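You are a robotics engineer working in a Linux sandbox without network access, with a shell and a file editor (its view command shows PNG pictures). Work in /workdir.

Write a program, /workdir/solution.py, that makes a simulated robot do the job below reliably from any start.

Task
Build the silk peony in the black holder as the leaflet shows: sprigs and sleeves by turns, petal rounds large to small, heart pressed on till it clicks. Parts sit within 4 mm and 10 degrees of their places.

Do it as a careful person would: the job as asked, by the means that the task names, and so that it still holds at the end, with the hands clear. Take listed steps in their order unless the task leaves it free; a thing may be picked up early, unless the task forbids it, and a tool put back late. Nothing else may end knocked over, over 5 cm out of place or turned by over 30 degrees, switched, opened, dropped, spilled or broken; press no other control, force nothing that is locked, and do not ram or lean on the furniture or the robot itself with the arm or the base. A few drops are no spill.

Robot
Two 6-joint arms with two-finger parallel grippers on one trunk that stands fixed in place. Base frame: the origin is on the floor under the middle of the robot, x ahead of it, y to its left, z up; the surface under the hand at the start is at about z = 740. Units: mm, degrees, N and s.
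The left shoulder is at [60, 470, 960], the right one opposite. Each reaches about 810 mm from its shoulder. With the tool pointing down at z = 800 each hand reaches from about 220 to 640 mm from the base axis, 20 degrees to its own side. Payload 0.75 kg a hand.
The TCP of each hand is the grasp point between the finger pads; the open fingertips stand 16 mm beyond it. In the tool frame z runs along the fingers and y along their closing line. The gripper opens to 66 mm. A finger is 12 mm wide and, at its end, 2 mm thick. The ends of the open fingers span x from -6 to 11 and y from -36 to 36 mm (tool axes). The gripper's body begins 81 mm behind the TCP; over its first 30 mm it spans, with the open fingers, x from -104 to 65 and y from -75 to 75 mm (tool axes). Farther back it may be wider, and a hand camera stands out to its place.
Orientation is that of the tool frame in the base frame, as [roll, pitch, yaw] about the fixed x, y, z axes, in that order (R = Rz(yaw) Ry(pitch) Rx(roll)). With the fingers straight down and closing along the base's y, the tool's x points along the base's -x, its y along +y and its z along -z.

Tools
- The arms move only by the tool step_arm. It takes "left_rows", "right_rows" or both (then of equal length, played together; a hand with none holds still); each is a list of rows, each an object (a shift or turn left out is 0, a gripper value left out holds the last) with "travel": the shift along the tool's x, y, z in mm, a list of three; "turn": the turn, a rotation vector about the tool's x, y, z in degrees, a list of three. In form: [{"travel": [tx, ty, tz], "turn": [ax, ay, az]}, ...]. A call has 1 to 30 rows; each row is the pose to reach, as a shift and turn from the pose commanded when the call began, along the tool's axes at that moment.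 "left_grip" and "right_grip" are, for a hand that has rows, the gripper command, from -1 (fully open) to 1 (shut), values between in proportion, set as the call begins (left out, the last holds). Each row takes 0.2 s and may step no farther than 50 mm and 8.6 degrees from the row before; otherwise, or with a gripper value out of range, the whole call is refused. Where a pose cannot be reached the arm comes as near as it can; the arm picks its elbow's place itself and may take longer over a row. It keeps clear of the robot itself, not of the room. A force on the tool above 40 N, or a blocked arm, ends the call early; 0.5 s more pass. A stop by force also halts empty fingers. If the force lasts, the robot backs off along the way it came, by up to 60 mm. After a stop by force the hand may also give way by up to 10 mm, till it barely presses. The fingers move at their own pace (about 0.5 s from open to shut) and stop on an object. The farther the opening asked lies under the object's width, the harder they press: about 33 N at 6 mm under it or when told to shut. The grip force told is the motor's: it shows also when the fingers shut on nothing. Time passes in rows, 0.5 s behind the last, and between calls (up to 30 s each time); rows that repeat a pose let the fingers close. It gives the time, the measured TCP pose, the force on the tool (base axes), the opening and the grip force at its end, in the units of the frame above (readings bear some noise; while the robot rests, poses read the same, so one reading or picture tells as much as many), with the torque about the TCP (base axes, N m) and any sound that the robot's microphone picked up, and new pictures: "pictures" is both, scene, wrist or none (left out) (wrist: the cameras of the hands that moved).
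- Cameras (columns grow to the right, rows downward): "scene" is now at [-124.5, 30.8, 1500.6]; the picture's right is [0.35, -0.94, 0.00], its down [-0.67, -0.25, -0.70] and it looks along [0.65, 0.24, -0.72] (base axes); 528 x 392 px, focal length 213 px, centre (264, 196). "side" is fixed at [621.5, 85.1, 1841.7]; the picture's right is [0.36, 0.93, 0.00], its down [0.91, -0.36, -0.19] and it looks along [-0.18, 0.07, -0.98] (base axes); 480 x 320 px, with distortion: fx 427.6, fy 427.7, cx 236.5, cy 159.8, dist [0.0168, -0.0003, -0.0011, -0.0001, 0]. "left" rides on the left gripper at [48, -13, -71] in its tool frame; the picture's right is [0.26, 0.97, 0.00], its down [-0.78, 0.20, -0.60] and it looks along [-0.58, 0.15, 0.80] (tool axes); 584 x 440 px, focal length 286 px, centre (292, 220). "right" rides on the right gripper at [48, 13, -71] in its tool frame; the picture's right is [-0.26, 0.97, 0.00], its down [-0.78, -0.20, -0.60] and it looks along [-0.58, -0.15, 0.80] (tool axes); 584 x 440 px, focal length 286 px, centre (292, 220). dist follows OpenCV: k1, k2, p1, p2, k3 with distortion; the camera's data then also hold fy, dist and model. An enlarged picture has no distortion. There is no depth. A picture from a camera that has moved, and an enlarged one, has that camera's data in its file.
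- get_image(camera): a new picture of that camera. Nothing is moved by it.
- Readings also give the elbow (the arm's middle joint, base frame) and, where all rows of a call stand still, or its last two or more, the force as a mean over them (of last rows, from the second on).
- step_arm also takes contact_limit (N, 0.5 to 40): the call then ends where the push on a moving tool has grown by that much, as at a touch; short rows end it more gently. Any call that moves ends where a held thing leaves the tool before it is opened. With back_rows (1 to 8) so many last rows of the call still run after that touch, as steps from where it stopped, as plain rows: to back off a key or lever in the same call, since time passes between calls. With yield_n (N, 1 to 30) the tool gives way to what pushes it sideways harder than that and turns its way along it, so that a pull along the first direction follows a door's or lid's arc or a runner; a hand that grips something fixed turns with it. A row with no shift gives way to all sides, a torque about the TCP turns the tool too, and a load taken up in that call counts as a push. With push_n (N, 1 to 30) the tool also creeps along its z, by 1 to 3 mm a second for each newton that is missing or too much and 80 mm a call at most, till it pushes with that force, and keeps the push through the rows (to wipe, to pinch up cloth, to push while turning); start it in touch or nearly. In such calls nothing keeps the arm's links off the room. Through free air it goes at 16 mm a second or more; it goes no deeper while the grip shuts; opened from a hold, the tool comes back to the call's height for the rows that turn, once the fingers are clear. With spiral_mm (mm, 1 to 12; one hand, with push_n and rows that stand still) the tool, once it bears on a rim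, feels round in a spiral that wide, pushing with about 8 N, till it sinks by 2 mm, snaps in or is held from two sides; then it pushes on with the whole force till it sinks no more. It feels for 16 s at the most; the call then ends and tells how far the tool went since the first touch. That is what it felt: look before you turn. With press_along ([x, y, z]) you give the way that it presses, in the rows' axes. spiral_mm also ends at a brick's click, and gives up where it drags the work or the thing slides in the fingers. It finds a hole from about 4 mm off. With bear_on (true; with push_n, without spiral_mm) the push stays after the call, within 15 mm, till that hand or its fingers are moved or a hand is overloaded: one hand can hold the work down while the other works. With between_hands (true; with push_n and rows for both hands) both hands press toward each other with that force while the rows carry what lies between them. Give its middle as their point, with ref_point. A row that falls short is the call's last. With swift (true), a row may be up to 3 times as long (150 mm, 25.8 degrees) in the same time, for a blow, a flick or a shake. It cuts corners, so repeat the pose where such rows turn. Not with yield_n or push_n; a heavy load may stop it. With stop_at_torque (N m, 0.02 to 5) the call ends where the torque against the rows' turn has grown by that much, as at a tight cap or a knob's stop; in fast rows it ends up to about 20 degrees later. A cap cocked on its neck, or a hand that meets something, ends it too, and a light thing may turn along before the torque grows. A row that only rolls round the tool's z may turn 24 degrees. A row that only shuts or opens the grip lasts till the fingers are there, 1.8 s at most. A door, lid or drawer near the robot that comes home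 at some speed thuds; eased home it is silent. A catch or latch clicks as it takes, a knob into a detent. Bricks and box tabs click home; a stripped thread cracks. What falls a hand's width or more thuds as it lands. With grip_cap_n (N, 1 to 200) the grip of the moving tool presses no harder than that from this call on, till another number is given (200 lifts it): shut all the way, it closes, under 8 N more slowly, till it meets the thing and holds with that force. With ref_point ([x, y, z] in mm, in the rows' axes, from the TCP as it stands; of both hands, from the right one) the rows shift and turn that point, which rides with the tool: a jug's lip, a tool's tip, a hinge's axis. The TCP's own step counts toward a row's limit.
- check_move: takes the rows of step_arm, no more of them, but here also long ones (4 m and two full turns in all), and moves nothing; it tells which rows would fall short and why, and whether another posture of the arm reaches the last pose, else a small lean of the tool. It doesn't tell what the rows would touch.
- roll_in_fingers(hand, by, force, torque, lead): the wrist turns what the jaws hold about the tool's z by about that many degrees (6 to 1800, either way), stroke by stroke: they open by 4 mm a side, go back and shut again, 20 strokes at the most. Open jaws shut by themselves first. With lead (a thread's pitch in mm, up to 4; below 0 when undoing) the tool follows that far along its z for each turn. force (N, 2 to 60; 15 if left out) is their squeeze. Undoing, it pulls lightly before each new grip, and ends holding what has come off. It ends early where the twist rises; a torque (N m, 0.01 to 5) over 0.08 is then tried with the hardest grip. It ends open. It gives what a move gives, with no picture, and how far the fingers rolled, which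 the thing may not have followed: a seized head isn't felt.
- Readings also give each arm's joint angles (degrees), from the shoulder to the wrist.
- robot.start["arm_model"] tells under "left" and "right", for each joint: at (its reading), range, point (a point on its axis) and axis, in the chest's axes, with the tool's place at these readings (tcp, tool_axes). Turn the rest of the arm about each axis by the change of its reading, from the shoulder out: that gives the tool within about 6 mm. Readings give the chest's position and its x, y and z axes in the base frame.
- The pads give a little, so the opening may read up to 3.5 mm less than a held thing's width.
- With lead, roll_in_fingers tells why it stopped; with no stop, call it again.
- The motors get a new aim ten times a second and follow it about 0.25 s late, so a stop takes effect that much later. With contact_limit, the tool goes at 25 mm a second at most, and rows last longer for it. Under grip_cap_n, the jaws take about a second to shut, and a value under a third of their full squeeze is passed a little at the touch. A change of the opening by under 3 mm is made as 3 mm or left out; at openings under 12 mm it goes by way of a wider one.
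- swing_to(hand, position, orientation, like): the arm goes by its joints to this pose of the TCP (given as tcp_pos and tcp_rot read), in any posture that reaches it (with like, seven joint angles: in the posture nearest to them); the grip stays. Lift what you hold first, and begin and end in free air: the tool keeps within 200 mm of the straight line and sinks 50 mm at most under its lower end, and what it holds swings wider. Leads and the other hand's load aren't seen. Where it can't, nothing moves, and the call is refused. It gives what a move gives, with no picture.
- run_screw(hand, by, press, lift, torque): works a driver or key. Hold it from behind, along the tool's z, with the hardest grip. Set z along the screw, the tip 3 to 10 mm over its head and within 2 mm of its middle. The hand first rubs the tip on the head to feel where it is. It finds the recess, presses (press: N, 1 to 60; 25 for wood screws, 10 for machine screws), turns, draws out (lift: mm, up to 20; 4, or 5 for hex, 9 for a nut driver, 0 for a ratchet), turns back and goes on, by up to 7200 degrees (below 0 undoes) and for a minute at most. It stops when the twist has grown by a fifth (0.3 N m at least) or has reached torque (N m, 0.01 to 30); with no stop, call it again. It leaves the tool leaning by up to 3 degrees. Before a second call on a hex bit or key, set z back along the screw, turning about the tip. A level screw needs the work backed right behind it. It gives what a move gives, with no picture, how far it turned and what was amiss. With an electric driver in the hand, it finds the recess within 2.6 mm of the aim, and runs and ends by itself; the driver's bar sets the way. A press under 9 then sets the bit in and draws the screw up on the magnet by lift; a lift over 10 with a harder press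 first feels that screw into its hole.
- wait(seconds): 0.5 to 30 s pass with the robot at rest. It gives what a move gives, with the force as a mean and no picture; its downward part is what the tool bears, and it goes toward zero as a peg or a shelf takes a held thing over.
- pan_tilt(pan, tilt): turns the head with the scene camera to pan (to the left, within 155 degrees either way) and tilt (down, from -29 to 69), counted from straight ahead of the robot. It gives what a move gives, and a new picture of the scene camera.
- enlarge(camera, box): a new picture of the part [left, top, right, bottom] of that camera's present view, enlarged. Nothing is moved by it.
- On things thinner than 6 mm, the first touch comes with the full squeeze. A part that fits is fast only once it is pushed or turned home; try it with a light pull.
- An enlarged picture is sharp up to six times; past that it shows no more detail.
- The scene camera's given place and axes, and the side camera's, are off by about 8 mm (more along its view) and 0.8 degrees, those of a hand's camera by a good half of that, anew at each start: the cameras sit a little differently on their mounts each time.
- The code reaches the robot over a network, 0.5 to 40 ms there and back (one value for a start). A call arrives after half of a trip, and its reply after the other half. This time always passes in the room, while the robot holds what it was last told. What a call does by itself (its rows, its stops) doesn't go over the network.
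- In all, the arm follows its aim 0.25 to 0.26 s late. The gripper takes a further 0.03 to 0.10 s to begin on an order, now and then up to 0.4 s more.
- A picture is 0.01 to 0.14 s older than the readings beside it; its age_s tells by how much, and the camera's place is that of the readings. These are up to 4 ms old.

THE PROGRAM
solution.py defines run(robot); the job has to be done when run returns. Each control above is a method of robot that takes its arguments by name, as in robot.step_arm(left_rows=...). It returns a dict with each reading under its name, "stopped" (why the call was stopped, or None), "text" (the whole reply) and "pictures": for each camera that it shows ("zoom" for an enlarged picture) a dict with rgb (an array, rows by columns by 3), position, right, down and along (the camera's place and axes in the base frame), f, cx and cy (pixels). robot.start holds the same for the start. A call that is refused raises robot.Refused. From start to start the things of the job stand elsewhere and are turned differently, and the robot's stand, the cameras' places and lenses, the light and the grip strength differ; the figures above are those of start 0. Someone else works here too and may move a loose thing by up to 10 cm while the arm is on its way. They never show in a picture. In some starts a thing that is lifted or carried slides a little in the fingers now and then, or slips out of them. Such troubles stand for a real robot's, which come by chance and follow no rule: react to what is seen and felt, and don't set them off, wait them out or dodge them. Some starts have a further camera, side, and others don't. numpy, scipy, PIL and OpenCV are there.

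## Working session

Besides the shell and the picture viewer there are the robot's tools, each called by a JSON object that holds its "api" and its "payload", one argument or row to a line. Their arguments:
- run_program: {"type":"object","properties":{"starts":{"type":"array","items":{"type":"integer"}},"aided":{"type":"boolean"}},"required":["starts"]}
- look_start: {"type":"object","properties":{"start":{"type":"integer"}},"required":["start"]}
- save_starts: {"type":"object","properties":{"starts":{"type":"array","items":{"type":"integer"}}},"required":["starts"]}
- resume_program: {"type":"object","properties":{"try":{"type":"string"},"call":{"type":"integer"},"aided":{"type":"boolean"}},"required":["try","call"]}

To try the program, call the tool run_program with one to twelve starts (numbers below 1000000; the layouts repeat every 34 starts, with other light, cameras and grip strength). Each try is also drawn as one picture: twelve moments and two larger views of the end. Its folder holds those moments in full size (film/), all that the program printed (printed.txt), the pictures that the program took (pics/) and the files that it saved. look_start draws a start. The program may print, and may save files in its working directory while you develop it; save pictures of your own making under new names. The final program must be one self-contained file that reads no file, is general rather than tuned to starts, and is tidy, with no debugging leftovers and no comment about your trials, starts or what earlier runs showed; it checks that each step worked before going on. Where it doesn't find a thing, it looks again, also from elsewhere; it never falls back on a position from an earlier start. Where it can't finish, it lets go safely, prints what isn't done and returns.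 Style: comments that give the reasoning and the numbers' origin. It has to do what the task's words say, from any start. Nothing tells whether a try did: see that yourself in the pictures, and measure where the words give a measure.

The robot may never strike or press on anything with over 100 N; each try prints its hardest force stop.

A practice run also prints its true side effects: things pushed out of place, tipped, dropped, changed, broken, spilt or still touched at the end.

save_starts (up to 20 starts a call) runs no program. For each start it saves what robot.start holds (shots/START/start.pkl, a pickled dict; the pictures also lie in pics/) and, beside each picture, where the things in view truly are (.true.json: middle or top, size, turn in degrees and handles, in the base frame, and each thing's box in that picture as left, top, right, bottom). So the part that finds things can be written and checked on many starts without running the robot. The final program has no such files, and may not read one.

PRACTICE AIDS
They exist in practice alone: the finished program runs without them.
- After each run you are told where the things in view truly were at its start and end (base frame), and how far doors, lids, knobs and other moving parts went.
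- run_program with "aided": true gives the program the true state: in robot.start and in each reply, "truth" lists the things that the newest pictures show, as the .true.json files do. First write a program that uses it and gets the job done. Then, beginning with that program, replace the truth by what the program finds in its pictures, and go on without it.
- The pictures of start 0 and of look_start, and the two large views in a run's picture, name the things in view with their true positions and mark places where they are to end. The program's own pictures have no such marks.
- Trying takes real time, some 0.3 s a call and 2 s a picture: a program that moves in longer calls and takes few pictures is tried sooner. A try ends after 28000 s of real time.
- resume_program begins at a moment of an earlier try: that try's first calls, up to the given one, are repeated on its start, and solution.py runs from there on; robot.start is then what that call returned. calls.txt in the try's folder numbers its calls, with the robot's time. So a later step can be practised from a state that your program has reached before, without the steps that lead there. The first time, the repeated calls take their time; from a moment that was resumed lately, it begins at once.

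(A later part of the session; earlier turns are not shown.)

View /workdir/view/scenes0.png

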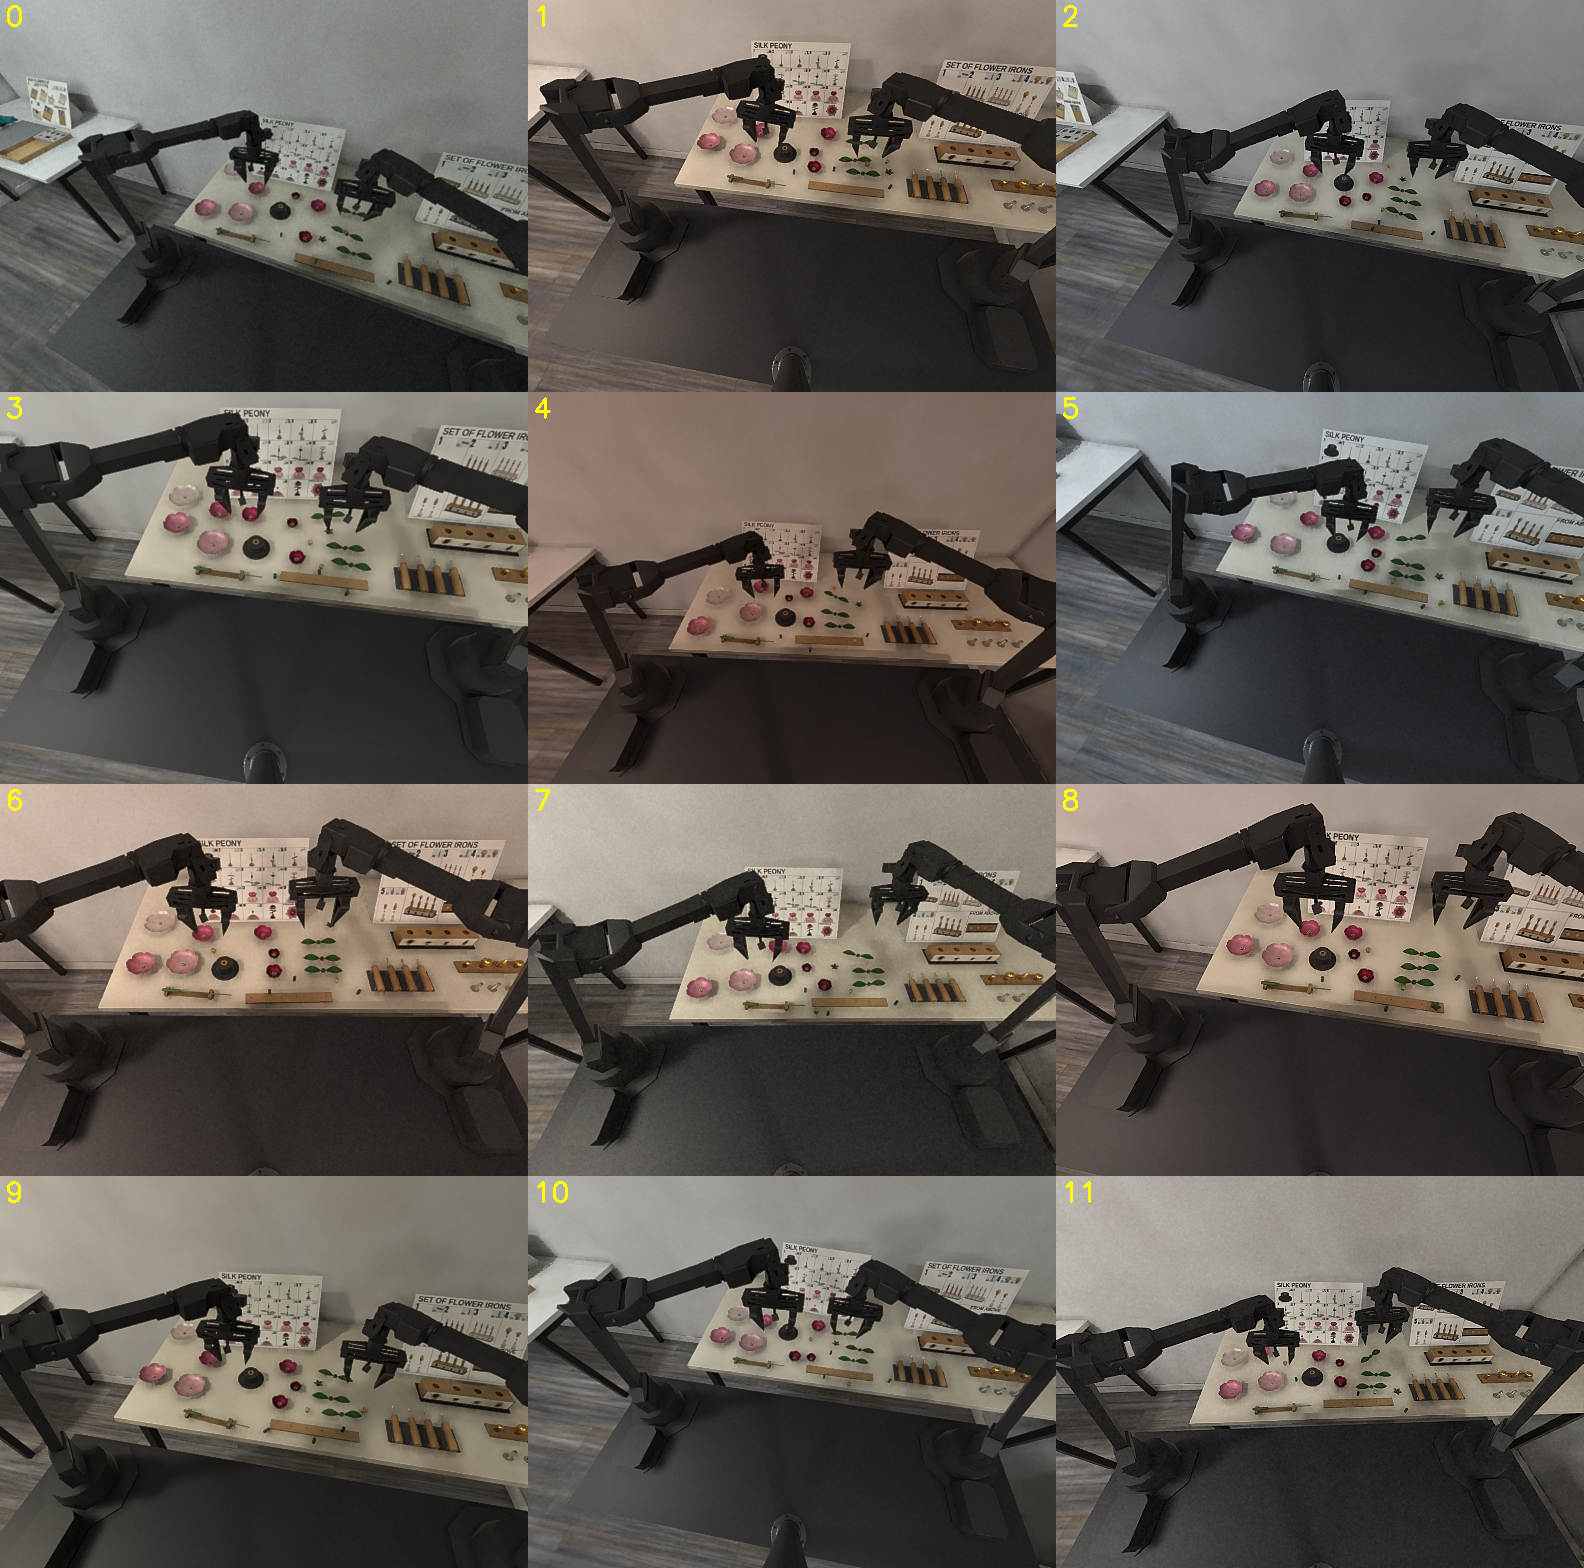

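```bash
cd /workdir; cat > solution.py <<'E'
import numpy as np, json
from scipy.spatial.transform import Rotation as Rot

def rot(rpy): return Rot.from_euler('xyz', rpy, degrees=True).as_matrix()

def run(robot):
    s = robot.start
    print([k for k in s])
    print(json.dumps(s.get('truth'))[:3000])
    r = robot.enlarge(camera='left', box=[60,240,360,440])
    print(r['text']); print({k:(v.shape if k=='rgb' else v) for k,v in r['pictures']['zoom'].items()})
    def go(hand,p,rpy):
        try:
            r=robot.swing_to(hand=hand,position=p,orientation=rpy)
            print(r['text'])
        except robot.Refused as e:
            print('refused',e)
    go('right',[330,-350,1050],[180,0,180])
    go('left',[330,450,1050],[180,0,180])
    r=robot.get_image(camera='scene')
    r=robot.enlarge(camera='scene', box=[220,105,360,200])
    r=robot.enlarge(camera='side', box=[200,220,460,320])
    for b in ([40,120,200,280],[120,110,280,270],[200,50,360,210],[300,50,460,230]):
        r=robot.enlarge(camera='side', box=b)
    # the leaflet from the left hand
    go('left',[600,230,930],[180,25,180])
    r=robot.get_image(camera='left')
    go('left',[560,230,900],[180,40,180])
    r=robot.get_image(camera='left')
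    print(json.dumps(r.get('truth'))[:6000])
E
```

```text
(no output)
```

{"api": "run_program", "payload": {
  "starts": [0],
  "aided": true
}}

```text
start 0: the program ran to its end; ended at 6 s after 14 calls; force stops 0; side effects: none; picture: runs/004_start0/film.png
truly, at the start (base frame, mm): stem holder middle [482.0, 182.0, 760.0], turned -54.0 degrees; flower stem middle [295.0, 288.0, 757.0], turned -175.0 degrees; leaf sprig middle [379.0, -153.0, 746.0], turned -90.0 degrees; stem sleeve middle [358.0, 137.0, 751.0], turned -123.0 degrees; leaf sprig middle [462.0, -119.0, 746.0], turned 79.0 degrees; stem sleeve middle [288.0, -22.0, 759.0], turned 35.0 degrees; leaf sprig middle [588.0, -137.0, 746.0], turned -90.0 degrees; stem sleeve middle [303.0, -277.0, 751.0], turned 98.0 degrees; calyx middle [399.0, -27.0, 746.0], turned -97.0 degrees; petal round middle [682.0, 514.0, 747.0], turned -161.0 degrees; petal round middle [407.0, 345.0, 751.0], turned -70.0 degrees; petal round middle [369.0, 507.0, 754.0], turned 34.0 degrees; petal round middle [569.0, 335.0, 754.0], turned -9.0 degrees; petal round middle [563.0, 24.0, 753.0], turned 1.0 degrees; petal round middle [378.0, 41.0, 752.0], turned -158.0 degrees; petal round middle [595.0, 139.0, 750.0], turned 92.0 degrees
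truly, at the end (base frame, mm): stem holder middle [482.0, 182.0, 760.0], turned -54.0 degrees; flower stem middle [295.0, 288.0, 757.0], turned -175.0 degrees; leaf sprig middle [379.0, -153.0, 746.0], turned -90.0 degrees; stem sleeve middle [358.0, 137.0, 751.0], turned -123.0 degrees; leaf sprig middle [462.0, -119.0, 746.0], turned 79.0 degrees; stem sleeve middle [288.0, -22.0, 759.0], turned 35.0 degrees; leaf sprig middle [588.0, -137.0, 746.0], turned -90.0 degrees; stem sleeve middle [303.0, -277.0, 751.0], turned 98.0 degrees; calyx middle [399.0, -27.0, 746.0], turned -97.0 degrees; petal round middle [682.0, 514.0, 747.0], turned -161.0 degrees; petal round middle [407.0, 345.0, 751.0], turned -70.0 degrees; petal round middle [369.0, 507.0, 754.0], turned 34.0 degrees; petal round middle [569.0, 335.0, 754.0], turned -9.0 degrees; petal round middle [563.0, 24.0, 753.0], turned 1.0 degrees; petal round middle [378.0, 41.0, 752.0], turned -158.0 degrees; petal round middle [595.0, 139.0, 750.0], turned 92.0 degrees
grip_force: 0.0
right_joint angles: [24.1, -10.7, 0.0, 105.2, 0.0, 86.9, 24.1]
right_elbow: [62.9, -469.0, 1266.0]
chest position: [-0.0, 0.0, 960.0]
chest axes: [[1.0, 0.0, 0.0], [0.0, 1.0, 0.0], [0.0, 0.0, 1.0]]
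head pan, tilt: [20.4, 45.7]
[{"name": "stem holder", "centre": [482.0, 182.0, 760.0], "size": [100.0, 100.0, 40.0], "yaw": -54.0, "tilt": 0, "foot_top_z": [740.0, 780.0]}, {"name": "flower stem", "centre": [295.0, 288.0, 757.0], "size": [11.0, 11.0, 236.0], "yaw": -175.0, "tilt": 90, "foot_top_z": [751.0, 764.0]}, {"name": "leaf sprig", "centre": [379.0, -153.0, 746.0], "size": [140.0, 32.0, 12.0], "yaw": -90.0, "tilt": 0, "foot_top_z": [740.0, 752.0]}, {"name": "stem sleeve", "centre": [358.0, 137.0, 751.0], "size": [11.0, 11.0, 22.0], "yaw": -123.0, "tilt": 0, "foot_top_z": [740.0, 762.0]}, {"name": "leaf sprig", "centre": [462.0, -119.0, 746.0], "size": [140.0, 32.0, 12.0], "yaw": 79.0, "tilt": 0, "foot_top_z": [740.0, 752.0]}, {"name": "stem sleeve", "centre": [288.0, -22.0, 759.0], "size": [11.0, 11.0, 22.0], "yaw": 35.0, "tilt": 0, "foot_top_z": [748.0, 770.0]}, {"name": "leaf sprig", "centre": [588.0, -137.0, 746.0], "size": [140.0, 32.0, 12.0], "yaw": -90.0, "tilt": 0, "foot_top_z": [740.0, 752.0]}, {"name": "stem sleeve", "centre": [303.0, -277.0, 751.0], "size": [11.0, 11.0, 22.0], "yaw": 98.0, "tilt": 0, "foot_top_z": [740.0, 762.0]}, {"name": "calyx", "centre": [399.0, -27.0, 746.0], "size": [32.0, 32.0, 12.0], "yaw": -97.0, "tilt": 0, "foot_top_z": [740.0, 752.0]}, {"name": "petal round", "centre": [682.0, 514.0, 747.0], "size": [122.0, 116.0, 13.0], "yaw": -161.0, "tilt": 0, "foot_top_z": [740.0, 753.0]}, {"name": "petal round", "centre": [407.0, 345.0, 751.0], "size": [112.0, 107.0, 23.0], "yaw": -70.0, "tilt": 0, "foot_top_z": [740.0, 763.0]}, {"name": "petal round", "centre": [369.0, 507.0, 754.0], "size": [98.0, 93.0, 28.0], "yaw": 34.0, "tilt": 0, "foot_top_z": [740.0, 768.0]}, {"name": "petal round", "centre": [569.0, 335.0, 754.0], "size": [84.0, 80.0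, 29.0], "yaw": -9.0, "tilt": 0, "foot_top_z": [740.0, 769.0]}, {"name": "petal round", "centre": [563.0, 24.0, 753.0], "size": [70.0, 67.0, 27.0], "yaw": 1.0, "tilt": 0, "foot_top_z": [740.0, 767.0]}, {"name": "petal round", "centre": [378.0, 41.0, 752.0], "size": [56.0, 53.0, 23.0], "yaw": -158.0, "tilt": 0, "foot_top_z": [740.0, 763.0]}, {"name": "petal round", "centre": [595.0, 139.0, 750.0], "size": [42.0, 40.0, 19.0], "yaw": 92.0, "tilt": 0, "foot_top_z": [740.0, 759.0]}]
```

```bash
cd /workdir/runs/004_start0; ls . pics film; cat calls.txt; grep -v -E "^(chest|head|right_|left_(wrist|ft|grip|elbow))" printed.txt | cut -c1-400
```

```text
.:
calls.txt
film
film.png
pics
printed.txt
solution.py

film:
00_0s.png
01_0s.png
02_0s.png
03_3s.png
04_3s.png
05_3s.png
06_3s.png
07_3s.png
08_3s.png
09_6s.png
10_6s.png
11_6s.png

pics:
000_left.json
000_left.png
000_right.json
000_right.png
000_scene.json
000_scene.png
000_side.json
000_side.png
001_zoom.json
001_zoom.png
004_scene.json
004_scene.png
005_zoom.json
005_zoom.png
006_zoom.json
006_zoom.png
007_zoom.json
007_zoom.png
008_zoom.json
008_zoom.png
009_zoom.json
009_zoom.png
010_zoom.json
010_zoom.png
012_left.json
012_left.png
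014_left.json
014_left.png
1 0.1 s enlarge
2 1.6 s swing_to
3 3.0 s swing_to
4 3.0 s get_image
5 3.0 s enlarge
6 3.0 s enlarge
7 3.1 s enlarge
8 3.1 s enlarge
9 3.1 s enlarge
10 3.1 s enlarge
11 4.9 s swing_to
12 4.9 s get_image
13 6.2 s swing_to
14 6.2 s get_image
['stopped', 'text', 'time', 'left_tcp_pos', 'left_tcp_rot', 'left_wrist_force', 'left_ft_torque', 'left_gripper_width', 'left_grip_force', 'left_joint angles', 'left_elbow', 'right_tcp_pos', 'right_tcp_rot', 'right_wrist_force', 'right_ft_torque', 'right_gripper_width', 'right_grip_force', 'right_joint angles', 'right_elbow', 'chest position', 'chest axes', 'head pan, tilt', 'truth', 'pictures', '
[{"name": "stem holder", "centre": [482.0, 182.0, 760.0], "size": [100.0, 100.0, 40.0], "yaw": -54.0, "tilt": 0, "foot_top_z": [740.0, 780.0]}, {"name": "flower stem", "centre": [295.0, 288.0, 757.0], "size": [11.0, 11.0, 236.0], "yaw": -175.0, "tilt": 90, "foot_top_z": [751.0, 764.0]}, {"name": "leaf sprig", "centre": [379.0, -153.0, 746.0], "size": [140.0, 32.0, 12.0], "yaw": -90.0, "tilt": 0, "
1.95 times; it has an f, cx and cy of its own
{'position': array([ 299.2,  221.1, 1109.1]), 'right': array([-0.2563,  0.9666,  0.0075]), 'down': array([0.7809, 0.2024, 0.5909]), 'along': array([ 0.5697,  0.1573, -0.8066]), 'f': 556.5, 'cx': 451.6, 'cy': 11.7, 'age_s': 0.046, 'rgb': (440, 584, 3)}
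time: 1.6
left_tcp_pos: [346.3, 235.1, 1037.9]
left_tcp_rot: [179.6, -0.5, 179.9]
left_joint angles: [39.4, 2.6, 0.0, 91.0, 0.0, 87.0, 39.3]
time: 3.0
left_tcp_pos: [333.0, 448.1, 1043.5]
left_tcp_rot: [179.8, -1.3, -179.9]
left_joint angles: [4.7, -15.1, 0.0, 109.3, -0.1, 87.1, 4.7]
time: 4.9
left_tcp_pos: [595.7, 233.5, 921.1]
left_tcp_rot: [179.2, 23.5, 179.6]
left_joint angles: [27.6, 35.4, 0.0, 67.4, -13.4, 57.2, 32.6]
time: 6.2
left_tcp_pos: [557.9, 232.7, 876.2]
left_tcp_rot: [178.0, 37.5, 179.0]
left_joint angles: [32.7, 28.2, 0.0, 94.3, -41.1, 32.0, 62.9]
[{"name": "stem holder", "centre": [482.0, 182.0, 760.0], "size": [100.0, 100.0, 40.0], "yaw": -54.0, "tilt": 0, "foot_top_z": [740.0, 780.0]}, {"name": "flower stem", "centre": [295.0, 288.0, 757.0], "size": [11.0, 11.0, 236.0], "yaw": -175.0, "tilt": 90, "foot_top_z": [751.0, 764.0]}, {"name": "leaf sprig", "centre": [379.0, -153.0, 746.0], "size": [140.0, 32.0, 12.0], "yaw": -90.0, "tilt": 0, "
```

View /workdir/runs/004_start0/film.png

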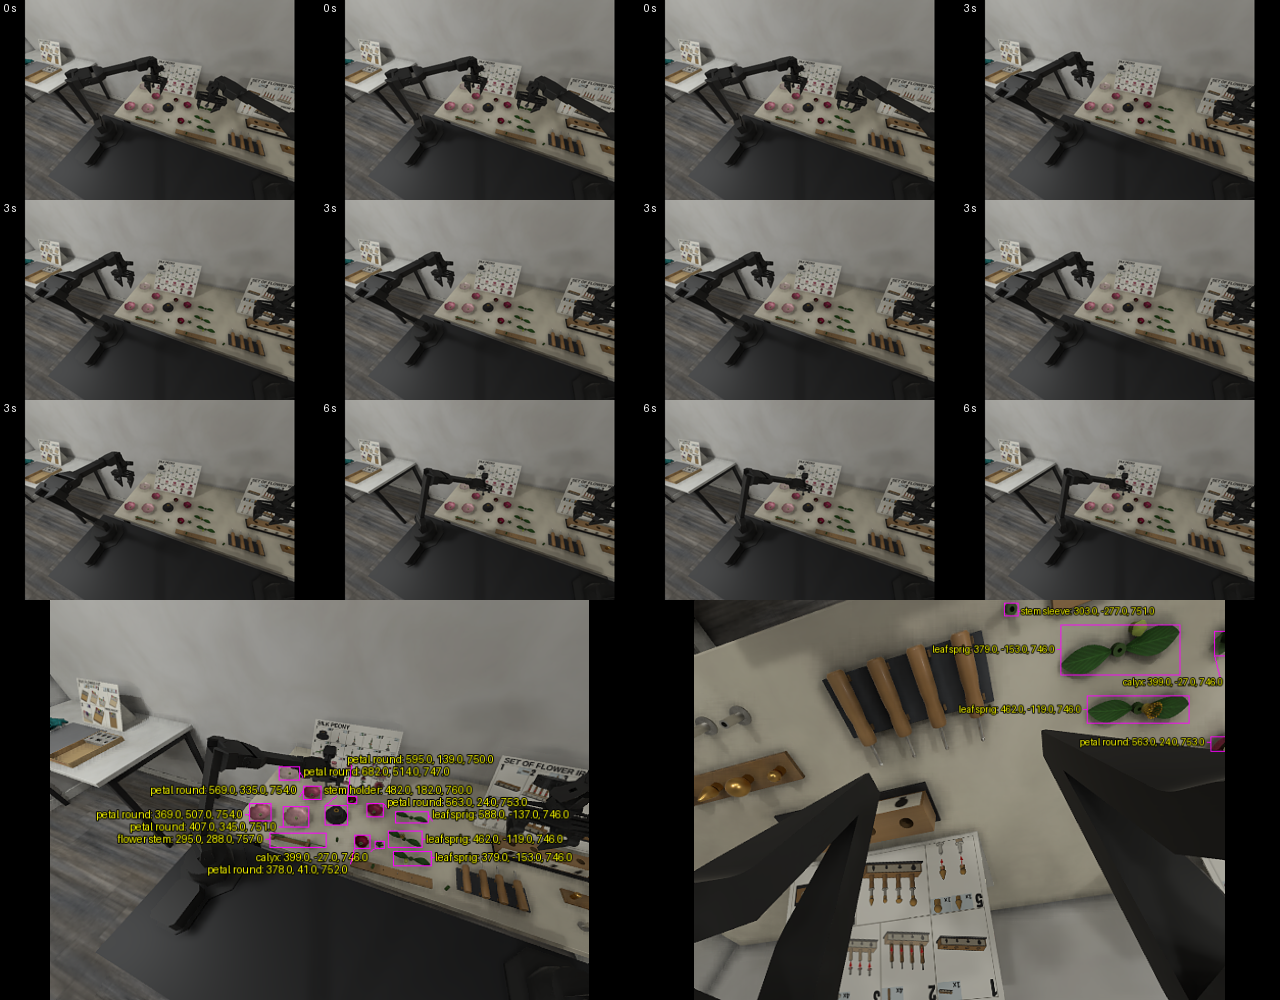

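```bash
cd /workdir; cat > tools/mont.py <<'E'
import sys, cv2, numpy as np
# usage: mont.py out cols scale files...
out, cols, sc = sys.argv[1], int(sys.argv[2]), float(sys.argv[3])
ims=[]
for f in sys.argv[4:]:
    rot=f.endswith('@')
    im=cv2.imread(f.rstrip('@'))
    if rot: im=im[::-1,::-1].copy()
    im=cv2.resize(im,None,fx=sc,fy=sc,interpolation=cv2.INTER_AREA if sc<1 else cv2.INTER_CUBIC)
    cv2.putText(im,f.split('/')[-1][:-4],(3,14),0,0.45,(0,255,255),1)
    ims.append(im)
h=max(i.shape[0] for i in ims); w=max(i.shape[1] for i in ims)
rows=(len(ims)+cols-1)//cols
M=np.zeros((rows*h,cols*w,3),np.uint8)
for k,i in enumerate(ims):
    M[k//cols*h:k//cols*h+i.shape[0],k%cols*w:k%cols*w+i.shape[1]]=i
cv2.imwrite(out,M)
E
cd runs/004_start0/pics; python3 ../../../tools/mont.py /workdir/view/a.png 3 1 005_zoom.png 006_zoom.png@ 007_zoom.png 008_zoom.png 009_zoom.png 010_zoom.png 012_left.png@ 014_left.png@ 001_zoom.png@
```

```text
(no output)
```

View /workdir/view/a.png

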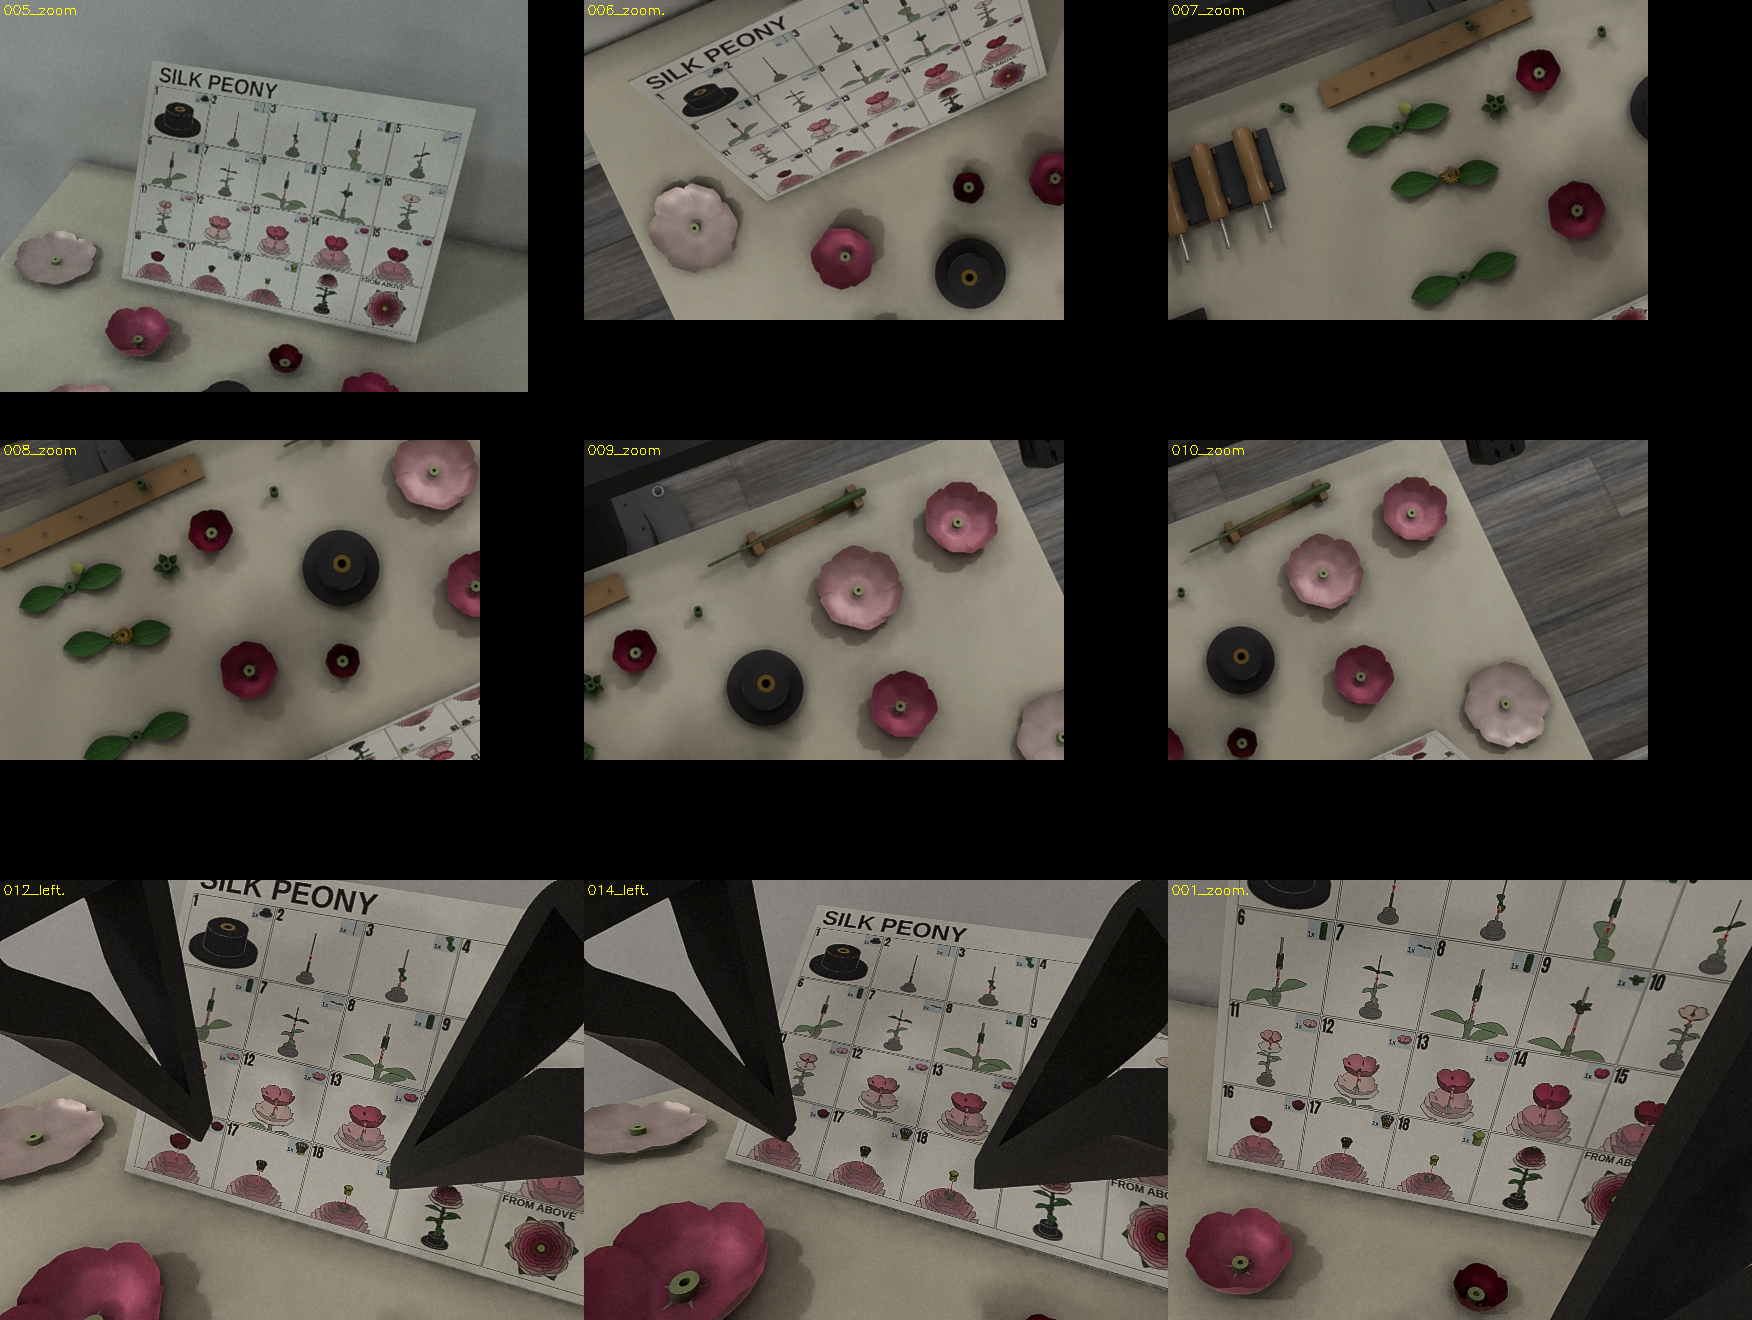

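```bash
cd /workdir; cat > solution.py <<'E'
import numpy as np, json, cv2
from scipy.spatial.transform import Rotation as Rot

def rot(rpy): return Rot.from_euler('xyz', rpy, degrees=True).as_matrix()

def run(robot):
    s = robot.start
    print([k for k in s])
    def go(hand,p,rpy):
        try:
            r=robot.swing_to(hand=hand,position=p,orientation=rpy)
            print(r[hand+'_tcp_pos'],r[hand+'_tcp_rot'])
        except robot.Refused as e:
            print('refused',e)
    go('right',[330,-350,1050],[180,0,180])
    go('left',[520,230,1000],[180,0,180])
    r=robot.get_image(camera='left')
    go('left',[520,150,1000],[180,0,180])
    r=robot.get_image(camera='left')
    for y in (220,290,360):
        for x in (170,280):
            robot.enlarge(camera='left',box=[x,y,x+110,y+80])
    go('left',[520,270,1000],[180,0,180])
    r=robot.get_image(camera='left')
    for y in (220,290,360):
        for x in (170,280):
            robot.enlarge(camera='left',box=[x,y,x+110,y+80])
    go('left',[520,30,1000],[180,0,180])
    r=robot.get_image(camera='left')
    for y in (220,290,360):
        for x in (170,280):
            robot.enlarge(camera='left',box=[x,y,x+110,y+80])
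E
```

```text
(no output)
```

{"api": "run_program", "payload": {
  "starts": [0],
  "aided": true
}}

```text
start 0: the program ran to its end; ended at 5 s after 27 calls; force stops 0; side effects: none; picture: runs/005_start0/film.png
truly, at the start (base frame, mm): stem holder middle [482.0, 182.0, 760.0], turned -54.0 degrees; flower stem middle [295.0, 288.0, 757.0], turned -175.0 degrees; leaf sprig middle [379.0, -153.0, 746.0], turned -90.0 degrees; stem sleeve middle [358.0, 137.0, 751.0], turned -123.0 degrees; leaf sprig middle [462.0, -119.0, 746.0], turned 79.0 degrees; stem sleeve middle [288.0, -22.0, 759.0], turned 35.0 degrees; leaf sprig middle [588.0, -137.0, 746.0], turned -90.0 degrees; stem sleeve middle [303.0, -277.0, 751.0], turned 98.0 degrees; calyx middle [399.0, -27.0, 746.0], turned -97.0 degrees; petal round middle [682.0, 514.0, 747.0], turned -161.0 degrees; petal round middle [407.0, 345.0, 751.0], turned -70.0 degrees; petal round middle [369.0, 507.0, 754.0], turned 34.0 degrees; petal round middle [569.0, 335.0, 754.0], turned -9.0 degrees; petal round middle [563.0, 24.0, 753.0], turned 1.0 degrees; petal round middle [378.0, 41.0, 752.0], turned -158.0 degrees; petal round middle [595.0, 139.0, 750.0], turned 92.0 degrees
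truly, at the end (base frame, mm): stem holder middle [482.0, 182.0, 760.0], turned -54.0 degrees; flower stem middle [295.0, 288.0, 757.0], turned -175.0 degrees; leaf sprig middle [379.0, -153.0, 746.0], turned -90.0 degrees; stem sleeve middle [358.0, 137.0, 751.0], turned -123.0 degrees; leaf sprig middle [462.0, -119.0, 746.0], turned 79.0 degrees; stem sleeve middle [288.0, -22.0, 759.0], turned 35.0 degrees; leaf sprig middle [588.0, -137.0, 746.0], turned -90.0 degrees; stem sleeve middle [303.0, -277.0, 751.0], turned 98.0 degrees; calyx middle [399.0, -27.0, 746.0], turned -97.0 degrees; petal round middle [682.0, 514.0, 747.0], turned -161.0 degrees; petal round middle [407.0, 345.0, 751.0], turned -70.0 degrees; petal round middle [369.0, 507.0, 754.0], turned 34.0 degrees; petal round middle [569.0, 335.0, 754.0], turned -9.0 degrees; petal round middle [563.0, 24.0, 753.0], turned 1.0 degrees; petal round middle [378.0, 41.0, 752.0], turned -158.0 degrees; petal round middle [595.0, 139.0, 750.0], turned 92.0 degrees
['stopped', 'text', 'time', 'left_tcp_pos', 'left_tcp_rot', 'left_wrist_force', 'left_ft_torque', 'left_gripper_width', 'left_grip_force', 'left_joint angles', 'left_elbow', 'right_tcp_pos', 'right_tcp_rot', 'right_wrist_force', 'right_ft_torque', 'right_gripper_width', 'right_grip_force', 'right_joint angles', 'right_elbow', 'chest position', 'chest axes', 'head pan, tilt', 'truth', 'pictures', 'arm_model']
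[331.9, -347.4, 1042.8] [-179.3, -1.4, 180.0]
[518.0, 229.3, 992.5] [179.6, -0.9, -179.8]
refused it found no way there; nothing moved
[520.3, 267.7, 977.8] [178.9, -2.6, -179.8]
refused it found no way there; nothing moved
```

```bash
cd /workdir/runs/005_start0/pics; ls | grep png | tr '\n' ' '; python3 ../../../tools/mont.py /workdir/view/a.png 3 1 003_left.png@ 011_zoom.png@ 010_zoom.png@ 009_zoom.png@ 008_zoom.png@ 013_left.png@ 007_zoom.png@ 006_zoom.png@ 019_zoom.png@
```

```text
000_left.png 000_right.png 000_scene.png 000_side.png 003_left.png 005_left.png 006_zoom.png 007_zoom.png 008_zoom.png 009_zoom.png 010_zoom.png 011_zoom.png 013_left.png 014_zoom.png 015_zoom.png 016_zoom.png 017_zoom.png 018_zoom.png 019_zoom.png 021_left.png 022_zoom.png 023_zoom.png 024_zoom.png 025_zoom.png 026_zoom.png 027_zoom.png 
```

View /workdir/view/a.png

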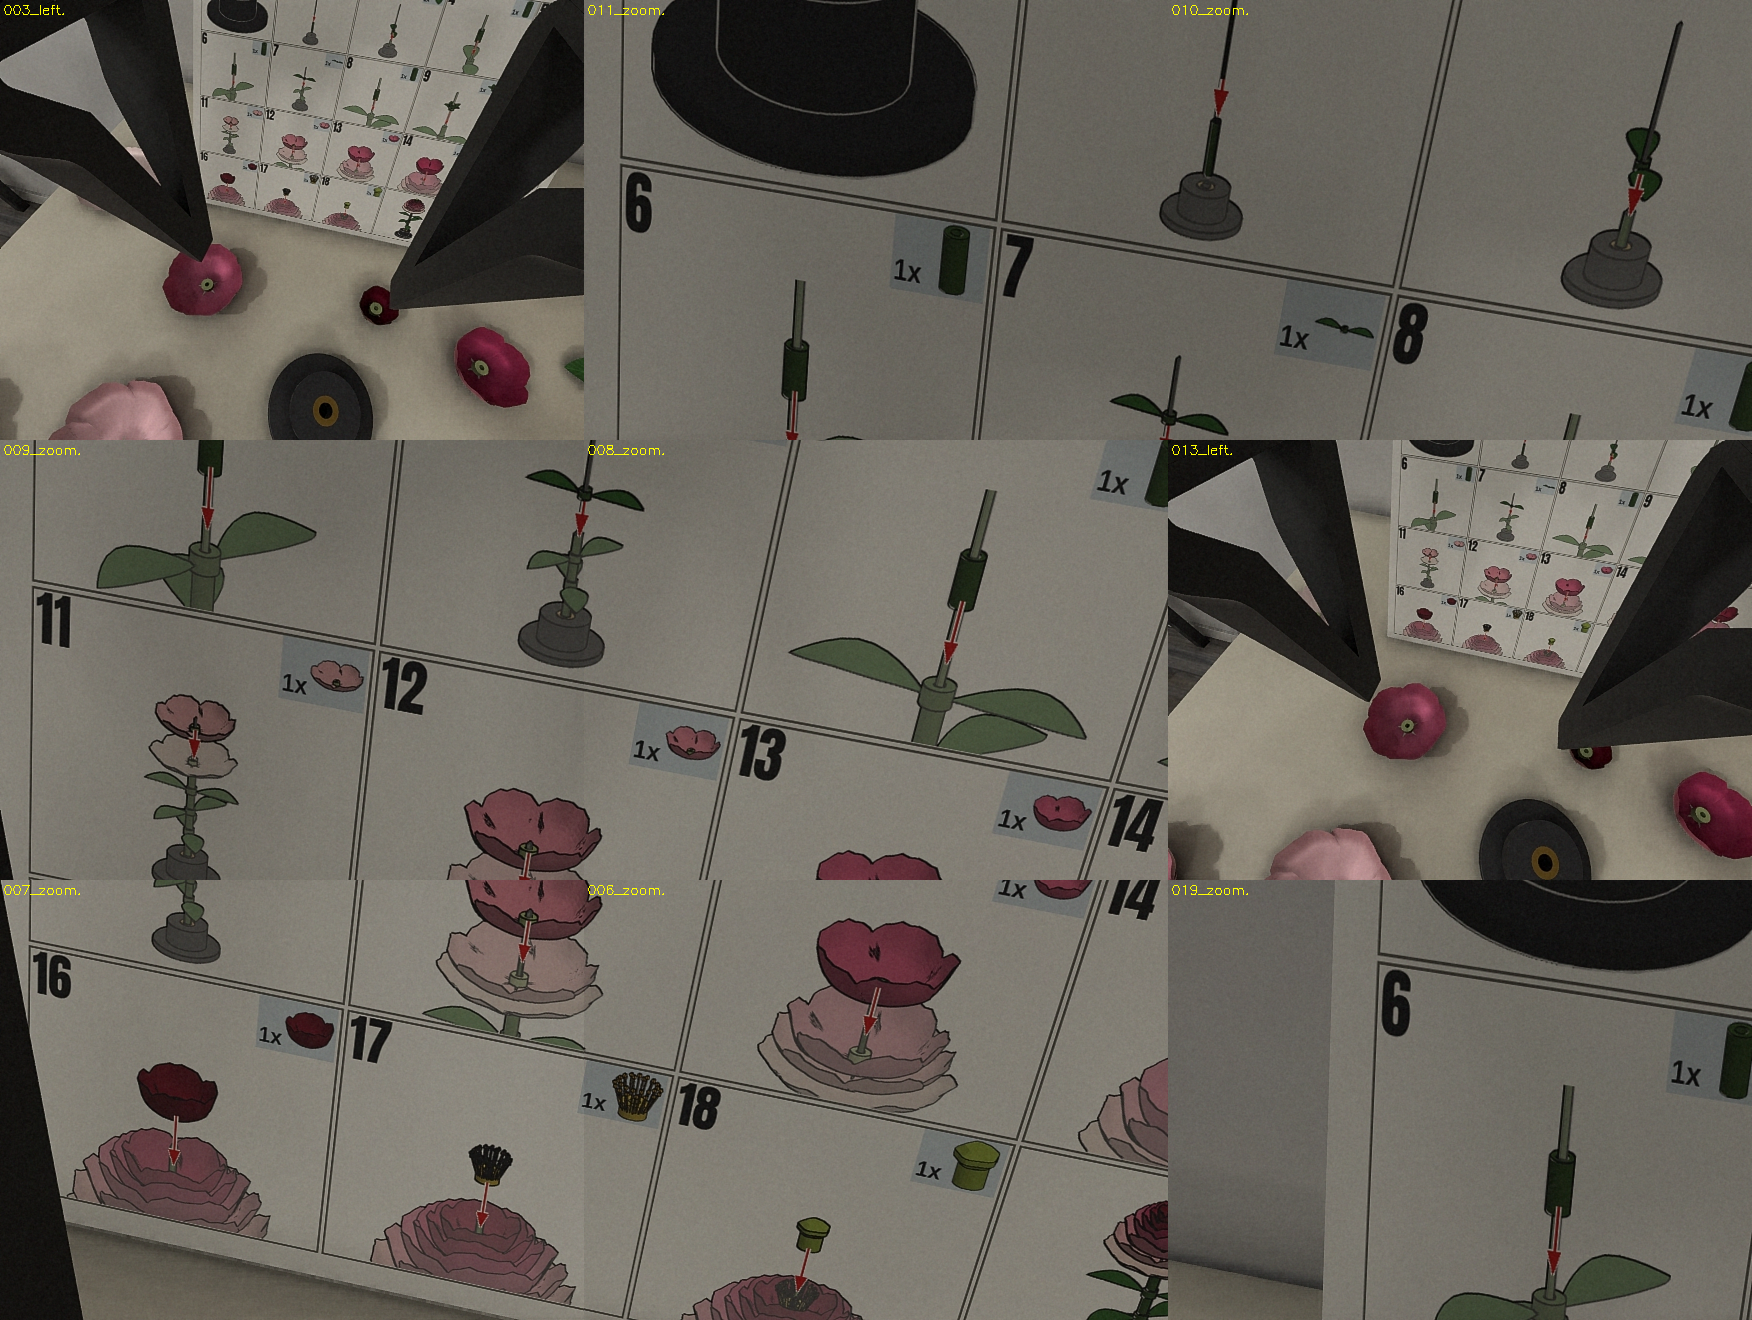

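```bash
cd /workdir; cat > tools/truth.py <<'E'
import json, glob
def things(s):
    out={}
    for f in glob.glob(f'/workdir/shots/{s}/pics/*.true.json'):
        for t in json.load(open(f))['things']:
            out[(t['name'],tuple(t['centre']))]=t
    return [out[k] for k in sorted(out)]
E
python3 - <<'E'
import sys; sys.path.insert(0,'tools')
from truth import things
import numpy as np
L=np.array([60,470]);R=np.array([60,-470])
for s in range(34):
    T=things(s)
    h=[t for t in T if t['name']=='stem holder'][0]
    d=lambda t:(round(np.linalg.norm(np.array(t['centre'][:2])-L)),round(np.linalg.norm(np.array(t['centre'][:2])-R)))
    far=[(t['name'][-6:],int(t['size'][0]),d(t)) for t in T if min(d(t))>600 and t is not h]
    odd=[(t['name'][-6:],t['tilt'],t['foot_top_z']) for t in T if t['name']!='flower stem' and (t['tilt']>3 or t['foot_top_z'][0]!=740)]
    st=[t for t in T if t['name']=='flower stem'][0]
    print(s,h['centre'][:2],d(h),'stem',st['centre'],st['yaw'],'\n    far',far,'\n    odd',odd)
for s in (9,12,16,27):
    print([t for t in things(s) if t['name'] in('stamen ring','flower heart')])
E
```

```text
0 [482.0, 182.0] (511, 777) stem [295.0, 288.0, 757.0] -175.0 
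    far [(' sprig', 140, (805, 624)), (' round', 70, (672, 705)), (' round', 42, (629, 811)), (' round', 122, (624, 1164))] 
    odd [('sleeve', 0, [748.0, 770.0])]
1 [510.0, 136.0] (560, 755) stem [344.0, 223.0, 757.0] 177.0 
    far [(' sprig', 140, (863, 629)), (' round', 56, (603, 612)), (' round', 42, (653, 673)), (' round', 70, (772, 724)), (' round', 122, (644, 1134))] 
    odd []
2 [520.0, 38.0] (631, 685) stem [299.0, 177.0, 757.0] -175.0 
    far [(' round', 70, (776, 623))] 
    odd [('sleeve', 0, [748.0, 770.0]), ('sleeve', 90, [738.0, 752.0])]
3 [418.0, 118.0] (502, 688) stem [296.0, 196.0, 757.0] 179.0 
    far [(' sprig', 140, (816, 642)), (' round', 42, (677, 675))] 
    odd [('sleeve', 90, [738.0, 752.0])]
4 [424.0, 68.0] (542, 650) stem [297.0, 224.0, 757.0] 177.0 
    far [(' round', 42, (630, 712)), (' round', 70, (716, 674)), (' round', 84, (604, 869))] 
    odd []
5 [493.0, 100.0] (570, 716) stem [302.0, 209.0, 757.0] 179.0 
    far [(' round', 70, (732, 667)), (' round', 122, (654, 1110))] 
    odd []
6 [405.0, 145.0] (474, 705) stem [299.0, 229.0, 757.0] 175.0 
    far [('calyx', 32, (926, 603)), (' round', 70, (686, 700))] 
    odd [('sleeve', 0, [748.0, 770.0])]
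7 [442.0, 44.0] (572, 640) stem [298.0, 63.0, 757.0] 178.0 
    far [(' round', 70, (747, 670)), (' round', 84, (679, 755)), (' round', 122, (602, 990))] 
    odd []
8 [444.0, 97.0] (535, 685) stem [307.0, 166.0, 757.0] -177.0 
    far [(' round', 42, (640, 619)), (' round', 70, (702, 700))] 
    odd [('calyx', 0, [748.0, 760.0])]
9 [550.0, 174.0] (572, 809) stem [343.0, 249.0, 757.0] 174.0 
    far [('calyx', 32, (752, 640)), (' sprig', 140, (837, 649)), (' round', 42, (668, 668)), (' round', 70, (712, 763)), (' round', 122, (719, 1232))] 
    odd [('n ring', 75, [732.0, 764.0]), ('sleeve', 90, [738.0, 752.0]), ('sleeve', 0, [748.0, 770.0])]
10 [562.0, 134.0] (604, 785) stem [355.0, 233.0, 757.0] 180.0 
    far [(' sprig', 140, (819, 630)), (' round', 70, (736, 725))] 
    odd []
11 [455.0, 14.0] (603, 625) stem [297.0, 137.0, 757.0] -178.0 
    far [(' round', 70, (710, 683))] 
    odd []
12 [432.0, 153.0] (489, 726) stem [297.0, 242.0, 757.0] -176.0 
    far [(' round', 42, (614, 655)), (' round', 70, (703, 711))] 
    odd [('sleeve', 90, [738.0, 752.0])]
13 [521.0, 54.0] (621, 698) stem [301.0, 142.0, 757.0] -179.0 
    far [(' sprig', 140, (877, 617)), (' round', 70, (730, 643))] 
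    odd []
14 [489.0, 13.0] (627, 646) stem [349.0, 113.0, 757.0] -176.0 
    far [(' round', 42, (806, 618)), (' round', 84, (622, 885)), (' round', 122, (677, 1059))] 
    odd []
15 [537.0, 127.0] (588, 764) stem [297.0, 205.0, 757.0] -173.0 
    far [(' round', 70, (703, 683))] 
    odd [('sleeve', 0, [748.0, 770.0]), ('sleeve', 0, [748.0, 770.0])]
16 [451.0, 61.0] (566, 659) stem [306.0, 150.0, 757.0] 174.0 
    far [('calyx', 32, (854, 638)), (' round', 70, (743, 692)), ('n ring', 22, (642, 787))] 
    odd [(' heart', 0, [748.0, 764.0])]
17 [520.0, 48.0] (624, 693) stem [301.0, 132.0, 757.0] 177.0 
    far [(' round', 70, (753, 641)), (' round', 122, (661, 1043))] 
    odd []
18 [408.0, 72.0] (529, 644) stem [308.0, 203.0, 757.0] 180.0 
    far [(' round', 70, (645, 691)), (' round', 84, (613, 846))] 
    odd []
19 [411.0, 140.0] (482, 704) stem [308.0, 264.0, 757.0] 179.0 
    far [('calyx', 32, (651, 776)), (' round', 42, (613, 667)), (' round', 70, (702, 713))] 
    odd [('sleeve', 0, [748.0, 770.0])]
20 [473.0, 60.0] (582, 672) stem [299.0, 162.0, 757.0] -171.0 
    far [('calyx', 32, (960, 650)), (' sprig', 140, (904, 619)), (' round', 70, (741, 649))] 
    odd [('sleeve', 0, [748.0, 770.0])]
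21 [490.0, 196.0] (510, 793) stem [342.0, 254.0, 757.0] 176.0 
    far [(' sprig', 140, (792, 647)), (' round', 42, (620, 711)), (' round', 70, (728, 740))] 
    odd [('sleeve', 90, [738.0, 752.0])]
22 [501.0, 142.0] (550, 754) stem [358.0, 202.0, 757.0] 180.0 
    far [(' sprig', 140, (860, 610)), (' round', 42, (668, 666)), (' round', 70, (734, 745)), (' round', 84, (664, 895)), (' round', 122, (691, 1163))] 
    odd []
23 [505.0, 105.0] (576, 727) stem [326.0, 201.0, 757.0] -179.0 
    far [(' sprig', 140, (818, 630)), (' round', 42, (645, 640)), (' round', 70, (723, 696))] 
    odd []
24 [520.0, 218.0] (525, 828) stem [339.0, 311.0, 757.0] 174.0 
    far [(' sprig', 140, (707, 607)), (' sprig', 140, (794, 693)), (' round', 84, (609, 979)), (' round', 70, (690, 829))] 
    odd [('sleeve', 0, [748.0, 770.0])]
25 [479.0, 44.0] (598, 663) stem [364.0, 86.0, 757.0] 174.0 
    far [(' round', 42, (727, 621)), (' round', 84, (630, 853)), (' round', 70, (801, 695)), (' round', 122, (697, 1106))] 
    odd [('sleeve', 0, [748.0, 770.0])]
26 [482.0, 142.0] (534, 743) stem [343.0, 213.0, 757.0] -176.0 
    far [(' round', 42, (677, 636)), (' round', 70, (759, 693)), (' round', 122, (644, 1118))] 
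    odd [('sleeve', 90, [738.0, 752.0])]
27 [415.0, 90.0] (520, 663) stem [289.0, 149.0, 757.0] 173.0 
    far [(' round', 70, (683, 683)), (' round', 122, (606, 1072)), ('n ring', 22, (957, 666))] 
    odd []
28 [595.0, 99.0] (651, 781) stem [358.0, 202.0, 757.0] 180.0 
    far [(' sprig', 140, (848, 657)), (' round', 42, (696, 631)), (' round', 70, (758, 716)), (' round', 122, (693, 1140))] 
    odd [('calyx', 17, [741.0, 765.0])]
29 [468.0, 80.0] (564, 685) stem [306.0, 141.0, 757.0] 180.0 
    far [(' round', 42, (640, 746)), (' round', 70, (732, 703)), (' round', 122, (610, 1041))] 
    odd [('sleeve', 0, [748.0, 770.0])]
30 [432.0, 204.0] (457, 770) stem [308.0, 229.0, 757.0] -170.0 
    far [('calyx', 32, (631, 738)), (' sprig', 140, (825, 616)), (' round', 70, (728, 710))] 
    odd []
31 [527.0, -9.0] (669, 656) stem [308.0, 52.0, 757.0] 180.0 
    far [('calyx', 32, (983, 619))] 
    odd []
32 [487.0, -9.0] (642, 628) stem [306.0, 170.0, 757.0] -177.0 
    far [(' round', 84, (625, 782)), (' round', 70, (718, 703))] 
    odd [('sleeve', 0, [748.0, 770.0]), ('sleeve', 0, [748.0, 770.0])]
33 [546.0, 120.0] (599, 764) stem [353.0, 162.0, 757.0] -180.0 
    far [(' sprig', 140, (906, 642)), (' round', 70, (792, 708))] 
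    odd []
[{'name': 'stamen ring', 'centre': [471.0, -243.0, 748.0], 'size': [22.0, 22.0, 15.0], 'yaw': -133.0, 'tilt': 75, 'foot_top_z': [732.0, 764.0]}]
[{'name': 'stamen ring', 'centre': [377.0, -158.0, 748.0], 'size': [22.0, 22.0, 15.0], 'yaw': -71.0, 'tilt': 0, 'foot_top_z': [740.0, 755.0]}]
[{'name': 'flower heart', 'centre': [324.0, -297.0, 756.0], 'size': [16.0, 16.0, 16.0], 'yaw': -25.0, 'tilt': 0, 'foot_top_z': [748.0, 764.0]}, {'name': 'stamen ring', 'centre': [592.0, 110.0, 748.0], 'size': [22.0, 22.0, 15.0], 'yaw': 164.0, 'tilt': 0, 'foot_top_z': [740.0, 755.0], 'box': [231, 250, 246, 266]}]
[{'name': 'stamen ring', 'centre': [689.0, -251.0, 748.0], 'size': [22.0, 22.0, 15.0], 'yaw': -61.0, 'tilt': 0, 'foot_top_z': [740.0, 755.0]}]
```

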